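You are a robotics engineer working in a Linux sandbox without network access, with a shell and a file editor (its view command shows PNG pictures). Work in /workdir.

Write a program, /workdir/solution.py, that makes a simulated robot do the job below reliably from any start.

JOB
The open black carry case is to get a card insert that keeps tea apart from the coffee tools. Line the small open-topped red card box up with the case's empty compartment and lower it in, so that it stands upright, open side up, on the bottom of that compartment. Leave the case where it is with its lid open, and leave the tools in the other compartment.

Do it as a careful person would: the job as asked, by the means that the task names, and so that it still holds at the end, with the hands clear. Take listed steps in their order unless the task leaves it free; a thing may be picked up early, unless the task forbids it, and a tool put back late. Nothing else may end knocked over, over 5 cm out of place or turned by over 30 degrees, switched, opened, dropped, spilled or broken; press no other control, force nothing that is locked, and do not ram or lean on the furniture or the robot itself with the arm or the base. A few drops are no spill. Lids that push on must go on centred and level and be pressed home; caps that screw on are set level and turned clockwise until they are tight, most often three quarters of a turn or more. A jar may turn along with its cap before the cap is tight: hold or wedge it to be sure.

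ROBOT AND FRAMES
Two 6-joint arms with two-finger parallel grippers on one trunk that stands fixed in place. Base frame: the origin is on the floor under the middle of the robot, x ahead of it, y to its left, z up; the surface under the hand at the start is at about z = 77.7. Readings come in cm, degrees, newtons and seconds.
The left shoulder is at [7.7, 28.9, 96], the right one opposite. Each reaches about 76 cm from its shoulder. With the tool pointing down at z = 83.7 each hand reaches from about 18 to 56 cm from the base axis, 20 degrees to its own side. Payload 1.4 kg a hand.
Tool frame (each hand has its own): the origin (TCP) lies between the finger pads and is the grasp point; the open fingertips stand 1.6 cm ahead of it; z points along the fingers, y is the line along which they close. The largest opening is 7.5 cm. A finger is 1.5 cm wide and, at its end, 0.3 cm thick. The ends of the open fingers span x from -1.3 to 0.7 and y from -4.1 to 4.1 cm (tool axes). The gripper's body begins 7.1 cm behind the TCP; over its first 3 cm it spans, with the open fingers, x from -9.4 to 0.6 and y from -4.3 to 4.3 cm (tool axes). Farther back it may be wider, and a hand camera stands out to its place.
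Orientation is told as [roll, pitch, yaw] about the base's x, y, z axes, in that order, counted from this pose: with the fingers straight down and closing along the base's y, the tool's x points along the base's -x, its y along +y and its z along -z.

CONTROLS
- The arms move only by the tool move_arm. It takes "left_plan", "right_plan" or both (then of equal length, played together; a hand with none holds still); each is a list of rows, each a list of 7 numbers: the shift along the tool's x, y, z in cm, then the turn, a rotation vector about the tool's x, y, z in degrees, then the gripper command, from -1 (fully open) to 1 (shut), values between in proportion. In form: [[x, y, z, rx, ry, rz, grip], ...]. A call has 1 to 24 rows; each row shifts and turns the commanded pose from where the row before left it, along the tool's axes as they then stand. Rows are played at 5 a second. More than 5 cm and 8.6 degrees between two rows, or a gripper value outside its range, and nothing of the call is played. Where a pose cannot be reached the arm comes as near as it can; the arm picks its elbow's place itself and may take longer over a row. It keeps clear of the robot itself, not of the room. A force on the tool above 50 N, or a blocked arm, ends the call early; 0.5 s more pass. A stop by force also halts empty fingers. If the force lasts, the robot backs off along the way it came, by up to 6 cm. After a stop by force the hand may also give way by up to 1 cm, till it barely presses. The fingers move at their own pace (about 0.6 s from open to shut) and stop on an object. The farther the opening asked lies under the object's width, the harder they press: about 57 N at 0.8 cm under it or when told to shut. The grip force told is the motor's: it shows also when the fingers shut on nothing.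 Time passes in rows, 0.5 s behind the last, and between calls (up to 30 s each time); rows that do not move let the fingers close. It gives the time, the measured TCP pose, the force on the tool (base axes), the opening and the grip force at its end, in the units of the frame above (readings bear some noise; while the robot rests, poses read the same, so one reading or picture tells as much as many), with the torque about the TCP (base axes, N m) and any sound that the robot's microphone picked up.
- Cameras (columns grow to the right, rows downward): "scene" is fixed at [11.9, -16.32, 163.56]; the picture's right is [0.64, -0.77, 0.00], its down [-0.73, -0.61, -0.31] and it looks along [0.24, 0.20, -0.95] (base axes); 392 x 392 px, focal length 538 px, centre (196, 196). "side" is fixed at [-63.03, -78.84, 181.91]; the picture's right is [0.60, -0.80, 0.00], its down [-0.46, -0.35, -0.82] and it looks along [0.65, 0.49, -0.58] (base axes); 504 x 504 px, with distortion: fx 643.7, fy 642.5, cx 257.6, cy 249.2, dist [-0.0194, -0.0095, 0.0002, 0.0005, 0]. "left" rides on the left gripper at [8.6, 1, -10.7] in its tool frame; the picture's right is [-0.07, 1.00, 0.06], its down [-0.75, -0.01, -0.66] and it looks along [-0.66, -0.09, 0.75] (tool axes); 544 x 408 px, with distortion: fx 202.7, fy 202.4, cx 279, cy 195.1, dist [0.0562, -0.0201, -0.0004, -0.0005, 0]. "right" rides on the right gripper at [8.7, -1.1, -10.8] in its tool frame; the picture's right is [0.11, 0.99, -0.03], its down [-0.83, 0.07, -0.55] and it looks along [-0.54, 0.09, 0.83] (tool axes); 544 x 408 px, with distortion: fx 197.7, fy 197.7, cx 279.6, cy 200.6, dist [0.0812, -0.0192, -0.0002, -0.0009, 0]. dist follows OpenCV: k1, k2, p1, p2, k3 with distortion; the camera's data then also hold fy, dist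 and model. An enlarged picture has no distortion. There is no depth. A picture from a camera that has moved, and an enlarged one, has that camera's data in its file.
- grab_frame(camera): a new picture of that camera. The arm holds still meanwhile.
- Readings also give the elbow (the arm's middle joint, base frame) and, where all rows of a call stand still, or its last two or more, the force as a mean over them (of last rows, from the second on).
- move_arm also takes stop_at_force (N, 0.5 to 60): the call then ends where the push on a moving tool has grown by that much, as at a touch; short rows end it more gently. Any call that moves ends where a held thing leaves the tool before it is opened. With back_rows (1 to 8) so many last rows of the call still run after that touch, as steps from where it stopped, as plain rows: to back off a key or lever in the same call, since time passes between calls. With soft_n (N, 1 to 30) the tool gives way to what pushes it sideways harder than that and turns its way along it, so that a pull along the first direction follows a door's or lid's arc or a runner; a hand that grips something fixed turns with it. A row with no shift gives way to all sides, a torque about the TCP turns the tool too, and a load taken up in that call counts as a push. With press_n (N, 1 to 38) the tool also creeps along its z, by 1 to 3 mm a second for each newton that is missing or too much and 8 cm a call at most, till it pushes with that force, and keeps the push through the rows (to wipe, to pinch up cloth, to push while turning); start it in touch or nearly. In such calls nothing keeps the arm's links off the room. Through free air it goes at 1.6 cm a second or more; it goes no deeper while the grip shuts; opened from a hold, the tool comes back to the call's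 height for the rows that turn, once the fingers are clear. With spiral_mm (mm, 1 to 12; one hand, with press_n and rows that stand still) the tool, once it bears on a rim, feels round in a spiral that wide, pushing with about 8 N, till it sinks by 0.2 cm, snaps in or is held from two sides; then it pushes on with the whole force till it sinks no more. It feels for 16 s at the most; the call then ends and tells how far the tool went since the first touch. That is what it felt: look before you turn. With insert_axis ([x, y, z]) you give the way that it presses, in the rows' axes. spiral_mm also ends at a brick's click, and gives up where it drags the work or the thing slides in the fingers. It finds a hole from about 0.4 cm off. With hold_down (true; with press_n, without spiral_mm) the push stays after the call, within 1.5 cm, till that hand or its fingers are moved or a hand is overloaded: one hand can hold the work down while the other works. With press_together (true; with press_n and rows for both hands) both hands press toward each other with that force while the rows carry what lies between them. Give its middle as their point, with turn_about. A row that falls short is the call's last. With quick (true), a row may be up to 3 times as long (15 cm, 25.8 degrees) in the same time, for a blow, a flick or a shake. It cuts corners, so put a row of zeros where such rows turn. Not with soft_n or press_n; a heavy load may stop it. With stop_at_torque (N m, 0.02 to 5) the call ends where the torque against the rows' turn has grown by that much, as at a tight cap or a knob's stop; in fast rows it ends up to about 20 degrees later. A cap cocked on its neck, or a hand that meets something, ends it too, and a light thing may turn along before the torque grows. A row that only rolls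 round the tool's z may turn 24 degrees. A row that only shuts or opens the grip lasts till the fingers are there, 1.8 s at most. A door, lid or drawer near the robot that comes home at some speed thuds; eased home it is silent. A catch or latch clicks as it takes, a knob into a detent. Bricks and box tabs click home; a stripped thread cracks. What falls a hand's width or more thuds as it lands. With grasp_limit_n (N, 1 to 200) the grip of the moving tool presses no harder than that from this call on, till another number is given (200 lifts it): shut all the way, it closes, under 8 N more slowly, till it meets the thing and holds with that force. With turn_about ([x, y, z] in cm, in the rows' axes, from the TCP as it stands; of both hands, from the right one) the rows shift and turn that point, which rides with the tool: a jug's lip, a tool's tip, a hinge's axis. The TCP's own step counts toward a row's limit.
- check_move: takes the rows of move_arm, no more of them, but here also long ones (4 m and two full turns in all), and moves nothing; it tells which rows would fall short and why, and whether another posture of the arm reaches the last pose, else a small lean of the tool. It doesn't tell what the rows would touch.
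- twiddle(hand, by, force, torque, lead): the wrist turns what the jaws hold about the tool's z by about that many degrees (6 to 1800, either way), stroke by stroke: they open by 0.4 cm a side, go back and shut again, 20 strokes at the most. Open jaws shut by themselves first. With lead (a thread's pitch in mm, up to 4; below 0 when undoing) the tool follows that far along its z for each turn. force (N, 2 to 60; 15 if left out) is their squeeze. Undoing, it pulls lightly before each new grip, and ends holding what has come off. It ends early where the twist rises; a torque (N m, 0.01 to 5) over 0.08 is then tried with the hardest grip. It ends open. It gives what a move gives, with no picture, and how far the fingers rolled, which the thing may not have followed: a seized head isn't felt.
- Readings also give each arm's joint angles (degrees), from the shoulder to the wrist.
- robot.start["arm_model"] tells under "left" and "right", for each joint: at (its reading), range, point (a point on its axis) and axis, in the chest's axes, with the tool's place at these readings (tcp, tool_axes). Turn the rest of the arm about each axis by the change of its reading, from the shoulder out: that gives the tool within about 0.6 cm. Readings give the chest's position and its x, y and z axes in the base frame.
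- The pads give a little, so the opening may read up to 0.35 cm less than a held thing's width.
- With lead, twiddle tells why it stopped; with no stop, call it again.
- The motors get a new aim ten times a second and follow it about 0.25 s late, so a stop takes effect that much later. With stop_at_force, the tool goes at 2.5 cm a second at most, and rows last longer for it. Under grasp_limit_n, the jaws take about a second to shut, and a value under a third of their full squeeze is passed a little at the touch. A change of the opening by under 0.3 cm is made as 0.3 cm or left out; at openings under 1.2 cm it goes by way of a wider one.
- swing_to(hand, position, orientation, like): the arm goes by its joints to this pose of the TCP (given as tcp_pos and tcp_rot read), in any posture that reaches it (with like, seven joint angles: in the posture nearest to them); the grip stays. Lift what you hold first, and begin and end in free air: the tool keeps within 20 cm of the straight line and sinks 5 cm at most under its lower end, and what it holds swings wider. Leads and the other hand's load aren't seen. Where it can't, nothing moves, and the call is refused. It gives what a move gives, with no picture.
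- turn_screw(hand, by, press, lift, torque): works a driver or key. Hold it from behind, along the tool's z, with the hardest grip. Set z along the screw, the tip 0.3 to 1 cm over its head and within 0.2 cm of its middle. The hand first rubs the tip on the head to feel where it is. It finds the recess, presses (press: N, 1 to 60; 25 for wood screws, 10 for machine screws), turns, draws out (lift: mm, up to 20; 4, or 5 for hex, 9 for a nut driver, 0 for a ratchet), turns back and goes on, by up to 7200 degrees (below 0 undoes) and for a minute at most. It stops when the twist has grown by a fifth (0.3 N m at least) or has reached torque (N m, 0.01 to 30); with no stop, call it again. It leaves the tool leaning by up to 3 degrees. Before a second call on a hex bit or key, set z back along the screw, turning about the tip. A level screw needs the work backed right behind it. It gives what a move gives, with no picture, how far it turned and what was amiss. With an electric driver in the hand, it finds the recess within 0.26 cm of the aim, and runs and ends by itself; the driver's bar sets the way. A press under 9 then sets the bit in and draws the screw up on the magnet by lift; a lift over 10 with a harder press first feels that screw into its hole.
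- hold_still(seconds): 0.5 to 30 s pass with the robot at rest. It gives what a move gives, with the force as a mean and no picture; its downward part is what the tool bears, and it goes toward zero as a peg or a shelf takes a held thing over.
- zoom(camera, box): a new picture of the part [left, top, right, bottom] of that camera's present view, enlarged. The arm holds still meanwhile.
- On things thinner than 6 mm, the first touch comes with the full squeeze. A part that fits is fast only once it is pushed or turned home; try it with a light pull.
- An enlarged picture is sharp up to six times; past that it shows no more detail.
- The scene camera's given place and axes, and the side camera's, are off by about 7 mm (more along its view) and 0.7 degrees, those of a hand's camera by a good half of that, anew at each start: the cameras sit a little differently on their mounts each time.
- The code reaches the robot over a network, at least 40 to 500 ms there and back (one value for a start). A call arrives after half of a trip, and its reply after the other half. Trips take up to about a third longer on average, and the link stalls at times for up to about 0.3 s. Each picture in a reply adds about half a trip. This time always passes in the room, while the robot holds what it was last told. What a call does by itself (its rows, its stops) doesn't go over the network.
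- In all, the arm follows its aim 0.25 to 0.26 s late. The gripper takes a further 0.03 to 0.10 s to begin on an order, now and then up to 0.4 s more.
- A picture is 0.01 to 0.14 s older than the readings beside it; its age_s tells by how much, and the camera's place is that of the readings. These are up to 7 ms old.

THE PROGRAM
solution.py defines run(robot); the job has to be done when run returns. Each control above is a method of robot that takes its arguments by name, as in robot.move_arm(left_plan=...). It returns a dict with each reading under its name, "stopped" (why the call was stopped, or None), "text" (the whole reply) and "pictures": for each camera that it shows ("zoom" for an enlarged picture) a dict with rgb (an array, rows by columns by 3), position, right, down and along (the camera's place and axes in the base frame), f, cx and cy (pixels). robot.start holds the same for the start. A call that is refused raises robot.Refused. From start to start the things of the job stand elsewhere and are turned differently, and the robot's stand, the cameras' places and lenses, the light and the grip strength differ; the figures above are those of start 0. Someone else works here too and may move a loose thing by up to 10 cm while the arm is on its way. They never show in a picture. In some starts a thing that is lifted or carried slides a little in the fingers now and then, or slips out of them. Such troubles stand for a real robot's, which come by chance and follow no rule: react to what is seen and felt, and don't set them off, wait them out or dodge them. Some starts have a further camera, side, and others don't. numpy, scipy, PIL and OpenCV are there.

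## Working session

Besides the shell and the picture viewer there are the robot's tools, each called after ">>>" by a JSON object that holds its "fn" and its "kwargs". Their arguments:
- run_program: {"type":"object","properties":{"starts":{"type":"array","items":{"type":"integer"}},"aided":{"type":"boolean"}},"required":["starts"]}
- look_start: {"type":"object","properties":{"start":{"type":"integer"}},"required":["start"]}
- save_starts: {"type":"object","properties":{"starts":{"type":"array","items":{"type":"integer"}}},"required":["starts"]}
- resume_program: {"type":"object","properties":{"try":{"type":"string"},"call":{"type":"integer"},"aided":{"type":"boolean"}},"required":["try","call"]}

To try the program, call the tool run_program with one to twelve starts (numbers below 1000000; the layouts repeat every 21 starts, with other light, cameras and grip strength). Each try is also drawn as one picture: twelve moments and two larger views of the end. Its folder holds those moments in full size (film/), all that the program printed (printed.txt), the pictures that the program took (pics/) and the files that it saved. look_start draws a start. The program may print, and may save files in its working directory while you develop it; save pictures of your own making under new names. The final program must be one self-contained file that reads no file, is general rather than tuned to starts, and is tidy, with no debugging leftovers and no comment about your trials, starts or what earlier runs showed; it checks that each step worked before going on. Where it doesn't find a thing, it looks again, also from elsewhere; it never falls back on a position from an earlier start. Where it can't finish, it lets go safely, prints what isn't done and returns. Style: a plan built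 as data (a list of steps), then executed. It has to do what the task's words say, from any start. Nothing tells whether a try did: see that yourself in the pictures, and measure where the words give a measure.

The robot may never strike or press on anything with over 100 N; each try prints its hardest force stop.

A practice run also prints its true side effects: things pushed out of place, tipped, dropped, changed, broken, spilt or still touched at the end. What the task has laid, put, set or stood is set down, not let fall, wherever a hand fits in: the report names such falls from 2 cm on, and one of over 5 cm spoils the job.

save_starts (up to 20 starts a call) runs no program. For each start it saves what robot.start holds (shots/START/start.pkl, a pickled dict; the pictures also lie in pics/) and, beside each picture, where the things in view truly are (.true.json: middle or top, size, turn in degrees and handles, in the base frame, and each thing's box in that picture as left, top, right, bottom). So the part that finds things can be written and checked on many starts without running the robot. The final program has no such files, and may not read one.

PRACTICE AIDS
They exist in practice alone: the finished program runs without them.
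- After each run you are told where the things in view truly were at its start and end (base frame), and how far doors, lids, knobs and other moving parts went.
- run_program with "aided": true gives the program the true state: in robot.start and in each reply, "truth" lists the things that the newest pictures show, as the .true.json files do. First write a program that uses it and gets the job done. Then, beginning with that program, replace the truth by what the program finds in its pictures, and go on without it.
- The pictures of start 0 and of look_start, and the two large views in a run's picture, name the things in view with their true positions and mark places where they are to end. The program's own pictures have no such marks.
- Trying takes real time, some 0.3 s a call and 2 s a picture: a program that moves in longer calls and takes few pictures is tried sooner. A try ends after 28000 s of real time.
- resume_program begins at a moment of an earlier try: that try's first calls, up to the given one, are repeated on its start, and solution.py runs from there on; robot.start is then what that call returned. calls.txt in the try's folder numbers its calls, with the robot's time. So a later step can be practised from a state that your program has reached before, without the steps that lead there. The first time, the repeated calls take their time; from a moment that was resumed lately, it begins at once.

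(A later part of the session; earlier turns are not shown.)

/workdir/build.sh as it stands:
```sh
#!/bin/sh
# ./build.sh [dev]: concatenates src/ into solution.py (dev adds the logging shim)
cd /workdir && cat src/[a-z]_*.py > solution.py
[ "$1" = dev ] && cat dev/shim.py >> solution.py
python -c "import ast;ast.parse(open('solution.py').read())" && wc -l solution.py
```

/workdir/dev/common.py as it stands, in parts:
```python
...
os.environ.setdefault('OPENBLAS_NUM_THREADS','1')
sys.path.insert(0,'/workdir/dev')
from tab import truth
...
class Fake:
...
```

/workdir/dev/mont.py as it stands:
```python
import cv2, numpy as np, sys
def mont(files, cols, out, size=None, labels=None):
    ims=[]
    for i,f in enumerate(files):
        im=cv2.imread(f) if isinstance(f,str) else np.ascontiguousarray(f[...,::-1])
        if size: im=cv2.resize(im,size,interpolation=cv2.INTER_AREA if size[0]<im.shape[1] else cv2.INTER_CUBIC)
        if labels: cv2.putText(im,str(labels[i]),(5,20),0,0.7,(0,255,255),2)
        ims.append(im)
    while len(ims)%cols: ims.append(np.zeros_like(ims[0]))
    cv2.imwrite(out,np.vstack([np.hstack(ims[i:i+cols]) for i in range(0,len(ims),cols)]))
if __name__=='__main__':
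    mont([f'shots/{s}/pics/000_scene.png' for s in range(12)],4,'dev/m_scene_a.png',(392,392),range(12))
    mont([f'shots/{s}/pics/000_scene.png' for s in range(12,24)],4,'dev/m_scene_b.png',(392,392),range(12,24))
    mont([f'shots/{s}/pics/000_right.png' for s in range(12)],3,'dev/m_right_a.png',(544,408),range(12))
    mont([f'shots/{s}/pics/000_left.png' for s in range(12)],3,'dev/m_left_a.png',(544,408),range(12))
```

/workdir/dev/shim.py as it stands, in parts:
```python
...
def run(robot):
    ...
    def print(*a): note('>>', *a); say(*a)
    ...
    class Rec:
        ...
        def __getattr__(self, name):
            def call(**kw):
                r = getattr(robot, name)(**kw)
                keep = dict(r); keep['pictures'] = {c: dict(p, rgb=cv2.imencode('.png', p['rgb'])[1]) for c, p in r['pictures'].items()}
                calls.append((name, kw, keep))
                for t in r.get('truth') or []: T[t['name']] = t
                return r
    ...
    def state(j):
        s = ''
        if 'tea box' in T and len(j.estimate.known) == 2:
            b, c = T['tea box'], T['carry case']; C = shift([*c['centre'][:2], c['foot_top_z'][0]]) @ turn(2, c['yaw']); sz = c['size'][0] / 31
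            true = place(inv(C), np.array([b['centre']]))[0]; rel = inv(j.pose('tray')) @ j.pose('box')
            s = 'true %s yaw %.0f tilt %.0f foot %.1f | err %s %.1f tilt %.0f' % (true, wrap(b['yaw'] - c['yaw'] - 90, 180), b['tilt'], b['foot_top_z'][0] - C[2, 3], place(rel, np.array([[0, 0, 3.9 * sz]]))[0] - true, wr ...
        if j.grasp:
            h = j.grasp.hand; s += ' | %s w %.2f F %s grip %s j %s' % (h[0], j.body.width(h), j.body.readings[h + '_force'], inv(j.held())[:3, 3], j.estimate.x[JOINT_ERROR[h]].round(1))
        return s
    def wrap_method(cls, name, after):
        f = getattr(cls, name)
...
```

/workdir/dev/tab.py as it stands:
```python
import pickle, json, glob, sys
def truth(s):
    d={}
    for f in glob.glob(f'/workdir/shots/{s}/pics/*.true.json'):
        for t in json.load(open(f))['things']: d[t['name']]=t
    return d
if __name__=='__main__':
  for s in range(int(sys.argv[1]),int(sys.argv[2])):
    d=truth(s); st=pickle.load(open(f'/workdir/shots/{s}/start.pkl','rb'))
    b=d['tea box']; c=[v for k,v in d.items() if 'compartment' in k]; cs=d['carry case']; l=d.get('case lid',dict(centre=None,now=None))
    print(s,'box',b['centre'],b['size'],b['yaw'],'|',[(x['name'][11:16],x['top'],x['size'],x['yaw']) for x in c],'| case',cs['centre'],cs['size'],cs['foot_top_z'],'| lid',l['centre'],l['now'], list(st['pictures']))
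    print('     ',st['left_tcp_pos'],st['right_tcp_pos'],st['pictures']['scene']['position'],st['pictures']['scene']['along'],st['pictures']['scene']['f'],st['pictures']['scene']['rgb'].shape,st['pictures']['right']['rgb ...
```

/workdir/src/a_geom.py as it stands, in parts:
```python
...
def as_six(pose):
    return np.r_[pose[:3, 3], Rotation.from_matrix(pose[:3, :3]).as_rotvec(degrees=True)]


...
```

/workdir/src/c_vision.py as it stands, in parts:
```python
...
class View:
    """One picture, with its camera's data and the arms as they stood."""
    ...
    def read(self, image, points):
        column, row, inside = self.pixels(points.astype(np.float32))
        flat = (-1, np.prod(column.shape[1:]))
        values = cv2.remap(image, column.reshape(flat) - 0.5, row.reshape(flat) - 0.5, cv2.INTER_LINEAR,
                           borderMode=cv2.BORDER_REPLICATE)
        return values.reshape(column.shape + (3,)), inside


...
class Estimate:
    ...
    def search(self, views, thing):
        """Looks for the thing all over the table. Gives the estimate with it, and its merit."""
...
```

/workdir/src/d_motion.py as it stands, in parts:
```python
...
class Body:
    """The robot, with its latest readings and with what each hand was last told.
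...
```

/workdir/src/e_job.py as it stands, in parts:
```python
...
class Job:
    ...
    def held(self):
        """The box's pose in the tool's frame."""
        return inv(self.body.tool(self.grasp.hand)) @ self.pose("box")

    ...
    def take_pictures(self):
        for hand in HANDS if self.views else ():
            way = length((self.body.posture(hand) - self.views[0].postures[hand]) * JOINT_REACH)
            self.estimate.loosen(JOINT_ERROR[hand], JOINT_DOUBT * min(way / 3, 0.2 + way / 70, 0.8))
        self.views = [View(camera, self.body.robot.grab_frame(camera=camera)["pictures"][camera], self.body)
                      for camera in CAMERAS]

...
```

```bash
cd /workdir; for k in 2 4 8; do echo == $k; cat runs/008_start$k/log.txt | cut -c1-210; done; wc -l src/*
```

```text
== 2
raise_hands    #2 t 5 
     search case 109 [ 44.39  26.33 285.63  70.81   0.95 104.79   1.     0.     0.     0.     0.     0.     0.  ]
     search box 37 [ 44.08  26.12 285.65  70.42   0.95 104.26   1.01  44.05  -8.24  -0.04  -0.07  -0.04 103.52]
survey         #5 t 5 true [33.3  -9.03  3.7 ] yaw 88 tilt 0 foot 0.0 | err [-0.22 -0.28 -0.04] -0.1 tilt 0
     shine scene -1 0.087
     shine right -1 0.061
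find_empty_com #5 t 5 true [33.3  -9.03  3.7 ] yaw 88 tilt 0 foot 0.0 | err [-0.22 -0.28 -0.04] -0.1 tilt 0
     grasp left 1.8 [-0.1   2.66  6.47] lean 21 to [7.22 0.   0.76]
     gap 4.3
     obs c 72/0 b 0/71
reach_over_box #12 t 20 true [34.63 -3.28  3.7 ] yaw -90 tilt 0 foot 0.0 | err [-1.56 -6.03 -0.04] -2.1 tilt 0 | l w 4.00 F [3.0, -3.2, 0.3] grip [ 0.09 -2.51 13.3 ] j [-0.2 -0.5 -0.9 -3.3  1.1  2. ]
>> Could not bring a hand over the box: the box is not where it was.
     gap 7.2
raise_hands    #15 t 31 true [34.63 -3.28  3.7 ] yaw -90 tilt 0 foot 0.0 | err [-1.56 -6.03 -0.04] -2.1 tilt 0
     search case 108 [ 44.04  26.12 285.62  70.45   0.95 104.58   1.01   0.     0.     0.     0.     0.     0.  ]
     search box 38 [ 43.93  26.06 285.59  70.31   0.95 104.63   1.01  49.86  -8.08  -0.02  -0.12   0.09 105.1 ]
survey         #18 t 31 true [34.63 -3.28  3.7 ] yaw -90 tilt 0 foot 0.0 | err [-0.17 -0.2  -0.02] -0.5 tilt 0
find_empty_com #18 t 31 true [34.63 -3.28  3.7 ] yaw -90 tilt 0 foot 0.0 | err [-0.17 -0.2  -0.02] -0.5 tilt 0
     grasp left 3.3 [ 0.05 -2.66  6.38] lean 36 to [7.22 0.   0.76]
     gap 4.4
     obs c 70/0 b 27/0
     obs c 71/0 b 29/0
reach_over_box #28 t 46 true [34.63 -3.28  3.7 ] yaw -90 tilt 0 foot 0.0 | err [-0.25 -0.25 -0.05] -0.8 tilt 0 | l w 4.00 F [-2.3, 1.3, 0.6] grip [-0.28  2.3  13.15] j [-0.   0.2 -0.3 -3.4 -0.8  2. ]
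     obs c 64/0 b 17/0
     obs c 64/0 b 14/0
pinch_wall     #40 t 56 true [34.9  -3.45  4.  ] yaw 89 tilt 6 foot 0.0 | err [-0.48 -0.04 -0.36] 0.5 tilt 0 | l w 0.25 F [0.8, -0.6, 1.2] grip [-0.36  2.34  7.06] j [-0.2  0.3  0.2 -3.5 -0.5  1.6]
     obs c 70/0 b 13/0
lift_box       #45 t 58 true [34.68 -3.49  7.9 ] yaw 89 tilt 7 foot 3.7 | err [-0.24 -0.32 -0.01] 0.1 tilt 6 | l w 0.25 F [-2.1, 2.9, -2.5] grip [-0.19  2.34  6.74] j [-0.   0.3  0.  -3.2 -0.3  1.5]
     gap 2.8
carry_box      #47 t 67 true [ 7.01 -1.67 10.5 ] yaw -2 tilt 4 foot 6.3 | err [ 0.02  0.85 -0.11] 1.1 tilt 2 | l w 0.25 F [4.6, -2.5, -1.3] grip [-0.19  2.34  6.74] j [-0.   0.3  0.  -3.2 -0.3  1.5]
     obs c 73/0 b 18/0
     obs c 83/0 b 18/0
line_up_box    #57 t 72 true [ 7.42 -0.12 10.4 ] yaw 0 tilt 2 foot 6.6 | err [-0.27  0.1   0.17] 0.0 tilt 1 | l w 0.25 F [3.3, -2.7, -1.9] grip [-0.23  2.62  6.64] j [ 0.4 -1.5  2.5 -5.4  2.1  2.6]
     obs c 74/0 b 18/0
     obs c 70/0 b 17/0
lower_box      #70 t 81 true [7.74 0.31 4.6 ] yaw 0 tilt 2 foot 0.7 | err [-0.23  0.14  0.14] 0.4 tilt 1 | l w 0.25 F [-2.6, 0.7, 2.3] grip [-0.15  2.57  6.67] j [ 0.5 -1.4  2.6 -5.6  1.9  2.5]
     obs c 72/0 b 29/0
let_go         #75 t 86 true [7.87 0.38 4.4 ] yaw 0 tilt 0 foot 0.7 | err [-0.24  0.12  0.14] -0.1 tilt 2 | l w 2.45 F [0.2, 0.3, -2.8] grip [-0.43  2.21 13.6 ] j [ 0.6 -1.5  2.4 -5.3  2.   2.7]
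     gap 4.9
withdraw       #77 t 94 true [7.87 0.38 4.4 ] yaw 0 tilt 0 foot 0.7 | err [-0.24  0.12  0.14] -0.1 tilt 2 | l w 2.45 F [-0.4, -0.6, -2.7] grip [ 14.23 -14.48  40.32] j [ 0.6 -1.5  2.4 -5.3  2.   2.7]
     obs c 111/0 b 43/0
check_box      #80 t 94 true [7.87 0.38 4.4 ] yaw 0 tilt 0 foot 0.7 | err [-0.19  0.07  0.21] -0.1 tilt 2 | l w 2.45 F [-0.4, -0.6, -2.7] grip [ 14.04 -14.54  40.66] j [ 0.5 -1.6  1.8 -5.3  2.   3.1]
>> Done: the box stands upright in the empty compartment.
== 4
raise_hands    #2 t 5 
     search case 139 [ 57.4   17.15 193.22  72.09   0.96 105.22   1.     0.     0.     0.     0.     0.     0.  ]
     search box 38 [ 57.35  16.9  193.37  72.16   0.96 105.     0.98  41.08 -19.87  -0.13   0.     0.12 120.65]
survey         #5 t 5 true [24.72 32.18  3.7 ] yaw 16 tilt 0 foot 0.0 | err [-0.39 -0.17 -0.1 ] 1.3 tilt 0
     shine scene -1 0.034
     shine left -1 0.102
     shine right -1 0.001
find_empty_com #5 t 5 true [24.72 32.18  3.7 ] yaw 16 tilt 0 foot 0.0 | err [-0.39 -0.17 -0.1 ] 1.3 tilt 0
     grasp left 3.9 [0.05 2.68 6.43] lean 36 to [ 7.27 -0.    0.77]
     gap 4.3
     obs c 70/0 b 32/0
     obs c 69/0 b 36/0
reach_over_box #15 t 21 true [24.72 32.18  3.7 ] yaw 16 tilt 0 foot 0.0 | err [-0.43 -0.11 -0.14] 1.1 tilt 0 | l w 4.00 F [-2.0, 3.3, -0.8] grip [-0.   -3.05 13.07] j [ 0.3 -0.1  0.1  0.5 -1.3  0.8]
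     obs c 69/0 b 14/4
pinch_wall     #22 t 29 true [25.01 32.52  4.  ] yaw 17 tilt 5 foot 0.0 | err [-0.73 -0.44 -0.45] 0.1 tilt 0 | l w 0.26 F [-4.6, 7.6, 1.9] grip [-0.18 -2.52  7.08] j [ 0.5 -0.   0.3  0.6 -1.2  1. ]
     obs c 62/0 b 18/0
lift_box       #27 t 32 true [25.15 32.27  7.6 ] yaw 17 tilt 6 foot 3.5 | err [-0.34 -0.1  -0.28] 0.8 tilt 3 | l w 0.26 F [10.6, -13.1, -3.9] grip [ 0.05 -2.97  6.71] j [ 0.4 -0.1  0.4  0.8 -1.2  0.9]
     gap 2.7
carry_box      #29 t 41 true [ 7.25  0.15 11.7 ] yaw -1 tilt 4 foot 7.6 | err [ 0.48 -0.55 -0.56] 0.6 tilt 1 | l w 0.26 F [-10.3, -0.2, -2.1] grip [ 0.05 -2.97  6.71] j [ 0.4 -0.1  0.4  0.8 -1.2  0.9]
     obs c 93/0 b 13/0
     obs c 96/0 b 20/0
line_up_box    #36 t 43 true [ 7.25 -0.26 10.5 ] yaw 0 tilt 1 foot 6.6 | err [-0.03  0.24  0.08] 0.3 tilt 0 | l w 0.26 F [-7.6, -0.8, -0.8] grip [-0.   -2.93  6.7 ] j [-0.3 -0.2 -0.8  0.2 -0.7 -0.7]
     obs c 96/0 b 23/0
     obs c 90/0 b 23/0
lower_box      #47 t 50 true [ 7.42 -0.41  4.5 ] yaw 0 tilt 0 foot 0.7 | err [-0.03  0.24  0.16] 0.5 tilt 0 | l w 0.26 F [-1.5, 0.3, 1.3] grip [-0.04 -2.97  6.76] j [-0.1 -0.2 -0.9  0.6 -0.6 -0.6]
     obs c 107/0 b 25/0
let_go         #52 t 55 true [ 7.42 -0.41  4.5 ] yaw 0 tilt 0 foot 0.7 | err [-0.07  0.22  0.11] 0.2 tilt 0 | l w 2.44 F [0.1, -0.1, -1.6] grip [-0.07 -2.52 12.38] j [-0.2 -0.1 -0.7  0.2 -0.6 -0.7]
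     gap 3.6
withdraw       #54 t 63 true [ 7.42 -0.41  4.5 ] yaw 0 tilt 0 foot 0.7 | err [-0.07  0.22  0.11] 0.2 tilt 0 | l w 2.44 F [1.1, -1.6, 2.2] grip [17.53 18.41 39.73] j [-0.2 -0.1 -0.7  0.2 -0.6 -0.7]
     obs c 135/0 b 38/0
check_box      #57 t 63 true [ 7.42 -0.41  4.5 ] yaw 0 tilt 0 foot 0.7 | err [-0.1   0.18  0.06] 0.1 tilt 1 | l w 2.44 F [1.1, -1.6, 2.2] grip [17.32 18.23 40.26] j [-0.1  0.3 -1.4  0.  -0.6  0.2]
>> Done: the box stands upright in the empty compartment.
== 8
raise_hands    #2 t 5 
     search case 122 [ 45.56  15.79  88.29  67.45   0.92 101.92   1.     0.     0.     0.     0.     0.     0.  ]
     search box 35 [ 45.47  15.32  88.18  67.56   0.92 101.78   1.01  44.49 -15.08   0.09  -0.02   0.   112.73]
survey         #5 t 5 true [-30.61  -0.17   3.6 ] yaw -65 tilt 0 foot 0.0 | err [0.19 0.18 0.1 ] -0.4 tilt 0
     shine scene -1 0.137
     shine left -1 0.135
     shine right -1 0.120
find_empty_com #5 t 5 true [-30.61  -0.17   3.6 ] yaw -65 tilt 0 foot 0.0 | err [0.19 0.18 0.1 ] -0.4 tilt 0
     grasp right 6.5 [-5.99  0.15  6.51] lean 46 to [6.2  0.   0.74]
     gap 4.8
     obs c 120/0 b 19/0
     obs c 116/0 b 21/0
reach_over_box #15 t 26 true [-30.61  -0.17   3.6 ] yaw -65 tilt 0 foot 0.0 | err [0.31 0.29 0.16] -0.1 tilt 0 | r w 4.00 F [-4.9, -1.0, -1.2] grip [ 6.48  0.11 13.21] j [ 0.4  0.2  2.  -4.8  2.   3.5]
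     obs c 115/0 b 16/6
pinch_wall     #20 t 36 true [-30.41  -0.16   3.6 ] yaw -64 tilt 0 foot 0.0 | err [0.14 0.36 0.16] -0.9 tilt 0 | r w 0.21 F [-0.9, 0.2, 2.5] grip [ 6.07 -0.28  6.62] j [ 0.5  0.6  1.9 -5.1  2.1  3.6]
     obs c 120/0 b 14/0
lift_box       #25 t 39 true [-30.53   0.33   7.3 ] yaw -64 tilt 1 foot 3.6 | err [0.42 0.27 0.25] 0.4 tilt 2 | r w 0.21 F [-0.4, 0.2, -4.0] grip [ 5.9  -0.33  6.45] j [ 0.5  0.6  2.1 -5.4  2.4  3.6]
     gap 2.3
carry_box      #27 t 50 true [ 4.97  1.07 10.6 ] yaw -1 tilt 1 foot 6.9 | err [ 0.47 -0.85 -0.06] 0.5 tilt 2 | r w 0.21 F [-11.2, -12.1, -1.8] grip [ 5.9  -0.33  6.45] j [ 0.5  0.6  2.1 -5.4  2.4  3.6]
     obs c 78/0 b 19/0
     obs c 78/0 b 22/0
line_up_box    #35 t 54 true [6.4  0.22 9.9 ] yaw 1 tilt 2 foot 6.0 | err [0.05 0.04 0.56] -0.8 tilt 1 | r w 0.21 F [-1.3, -0.4, -0.5] grip [5.79 0.   6.56] j [ 1.1 -0.7  1.7 -2.2  2.3  4.3]
     obs c 78/0 b 21/0
     obs c 80/0 b 19/0
lower_box      #45 t 65 true [ 6.01 -0.09  4.6 ] yaw 1 tilt 2 foot 0.8 | err [ 0.08 -0.03  0.49] -0.6 tilt 1 | r w 0.21 F [2.5, 2.6, -1.6] grip [ 5.8  -0.02  6.58] j [ 1.1 -0.6  1.7 -2.   2.6  3.2]
     obs c 86/0 b 23/0
let_go         #50 t 72 true [ 6.11 -0.19  4.3 ] yaw 1 tilt 0 foot 0.7 | err [0.06 0.01 0.49] -0.9 tilt 1 | r w 2.39 F [-8.4, -7.5, -1.8] grip [ 5.46 -0.1  12.96] j [ 1.  -0.5  1.7 -2.2  2.3  3.2]
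     gap 4.4
withdraw       #52 t 82 true [ 6.11 -0.19  4.3 ] yaw 1 tilt 0 foot 0.7 | err [0.06 0.01 0.49] -0.9 tilt 1 | r w 2.39 F [2.3, 0.0, 5.0] grip [16.58 51.08 41.77] j [ 1.  -0.5  1.7 -2.2  2.3  3.2]
     obs c 125/0 b 30/0
check_box      #55 t 82 true [ 6.11 -0.19  4.3 ] yaw 1 tilt 0 foot 0.7 | err [0.01 0.03 0.48] -0.3 tilt 1 | r w 2.39 F [2.3, 0.0, 5.0] grip [16.3  50.76 42.51] j [ 0.8  0.4  0.3 -3.   1.7  3.2]
>> Done: the box stands upright in the empty compartment.
  178 src/a_geom.py
  262 src/b_room.py
  421 src/c_vision.py
  110 src/d_motion.py
  278 src/e_job.py
 1249 total
```

```bash
cd /workdir && python - <<'EOF'
p='dev/shim.py'; s=open(p).read()
s=s.replace("        return s\n    def wrap_method","            if j.estimate.holder: s += ' rot %s' % (as_six(j.held() @ j.grasp.tool)[3:] * (np.sign(j.held()[1, 3]), 1, 1)).round(0)\n        return s\n    def wrap_method")
open(p,'w').write(s)
EOF
cat > dev/summ.py <<'EOF'
import sys,glob,re,pickle,numpy as np
np.set_printoptions(precision=1,suppress=True)
def arr(s): return np.array(s.replace(',',' ').split(),float)
for d in sorted(glob.glob(f'/workdir/runs/{sys.argv[1]}_start*'),key=lambda s:int(s.split('start')[-1])):
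    L=open(d+'/log.txt').read().split('\n'); k=int(d.split('start')[-1]); o=f'{k}(L{k%21})'
    def last(p): 
        c=[l for l in L if l.strip().startswith(p)]; return c[-1] if c else ''
    def g(l,key):
        m=re.search(key+r' \[([^\]]*)\]',l); return arr(m.group(1)) if m else None
    o+=' s'+'/'.join(l.split()[2] for l in L if l.strip().startswith('search'))
    gr=last('grasp').split()
    if gr: o+=f" {gr[1][0]}{gr[2]} {'S' if abs(g(last('grasp'),gr[2])[0])>4 else 'L'}{gr[gr.index('lean')+1]}"
    o+=' gap%.1f'%min([float(l.split()[1]) for l in L if l.strip().startswith('gap')]+[99])
    o+=f" rot{g(last('lift'),'rot')}{g(last('line_up'),'rot')} arr{g(last('carry'),'err')} low{g(last('lower'),'err')}"
    m=re.search(r'tilt (\S+) foot (\S+)',last('lower')); o+=' t%s f%s'%m.groups() if m else ''
    m=[l for l in L if ' true [' in l]
    if m: o+=f" end{g(m[-1],'true')} "+' '.join(re.search(r'yaw (\S+) tilt (\S+)',m[-1]).groups())
    o+=' minb%.0f'%min([float(l.split()[-1].split('/')[0]) for l in L if l.strip().startswith('obs')]+[99])
    print(re.sub(r'\[ +','[',re.sub(r' +',' ',o)).replace('. ',' ').replace('.]',']'), sum(l.startswith('>> Could') for l in L) or '', '' if 'Done' in L[-2] else 'NOTDONE')
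EOF
cat > dev/replay.py <<'EOF'
# replay(run_dir): runs the current src on recorded replies (valid while it makes the same calls)
import sys; sys.path.insert(0,'/workdir/dev')
from common import *
def load(d):
    R=pickle.load(open(f'/workdir/runs/{d}/calls.pkl','rb'))
    for n,kw,r in R['calls']:
        for p in r['pictures'].values(): p['rgb']=cv2.imdecode(p['rgb'],1)
    return R
class End(Exception): pass
class Replay:
    class Refused(Exception): pass
    def __init__(s,d,upto=None): R=load(d); s.start=R['start']; s.calls=R['calls'][:upto]; s.i=0; s.T={t['name']:t for t in s.start.get('truth') or []}
    def __getattr__(s,name):
        def call(**kw):
            if s.i>=len(s.calls) or s.calls[s.i][0]!=name: raise End(s.i)
            s.i+=1; r=s.calls[s.i-1][2]; s.T.update({t['name']:t for t in r.get('truth') or []}); return r
        return call
def looks(d):
    R=load(d); body=Body(Fake(R['start'])); out=[]; cur=[]; T={t['name']:t for t in R['start'].get('truth') or []}
    for i,(n,kw,r) in enumerate(R['calls']):
        T.update({t['name']:t for t in r.get('truth') or []})
        if n=='grab_frame':
            cur.append(View(kw['camera'],r['pictures'][kw['camera']],body))
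            if len(cur)==3: out.append((i+1,cur,dict(T))); cur=[]
        else: body.readings=r
    return body,out
EOF
./build.sh dev; python dev/summ.py 008
```

```text
1307 solution.py
2(L2) s109/37/108/38 l3.3 L36 gap2.8 rotNoneNone arr[0 0.8 -0.1] low[-0.2 0.1 0.1] t2 f0.7 end[7.9 0.4 4.4] 0 0 minb0 1 
4(L4) s139/38 l3.9 L36 gap2.7 rotNoneNone arr[0.5 -0.6 -0.6] low[-0 0.2 0.2] t0 f0.7 end[7.4 -0.4 4.5] 0 0 minb13  
8(L8) s122/35 r6.5 S46 gap2.3 rotNoneNone arr[0.5 -0.8 -0.1] low[0.1 -0 0.5] t2 f0.8 end[6.1 -0.2 4.3] 1 0 minb14  
```

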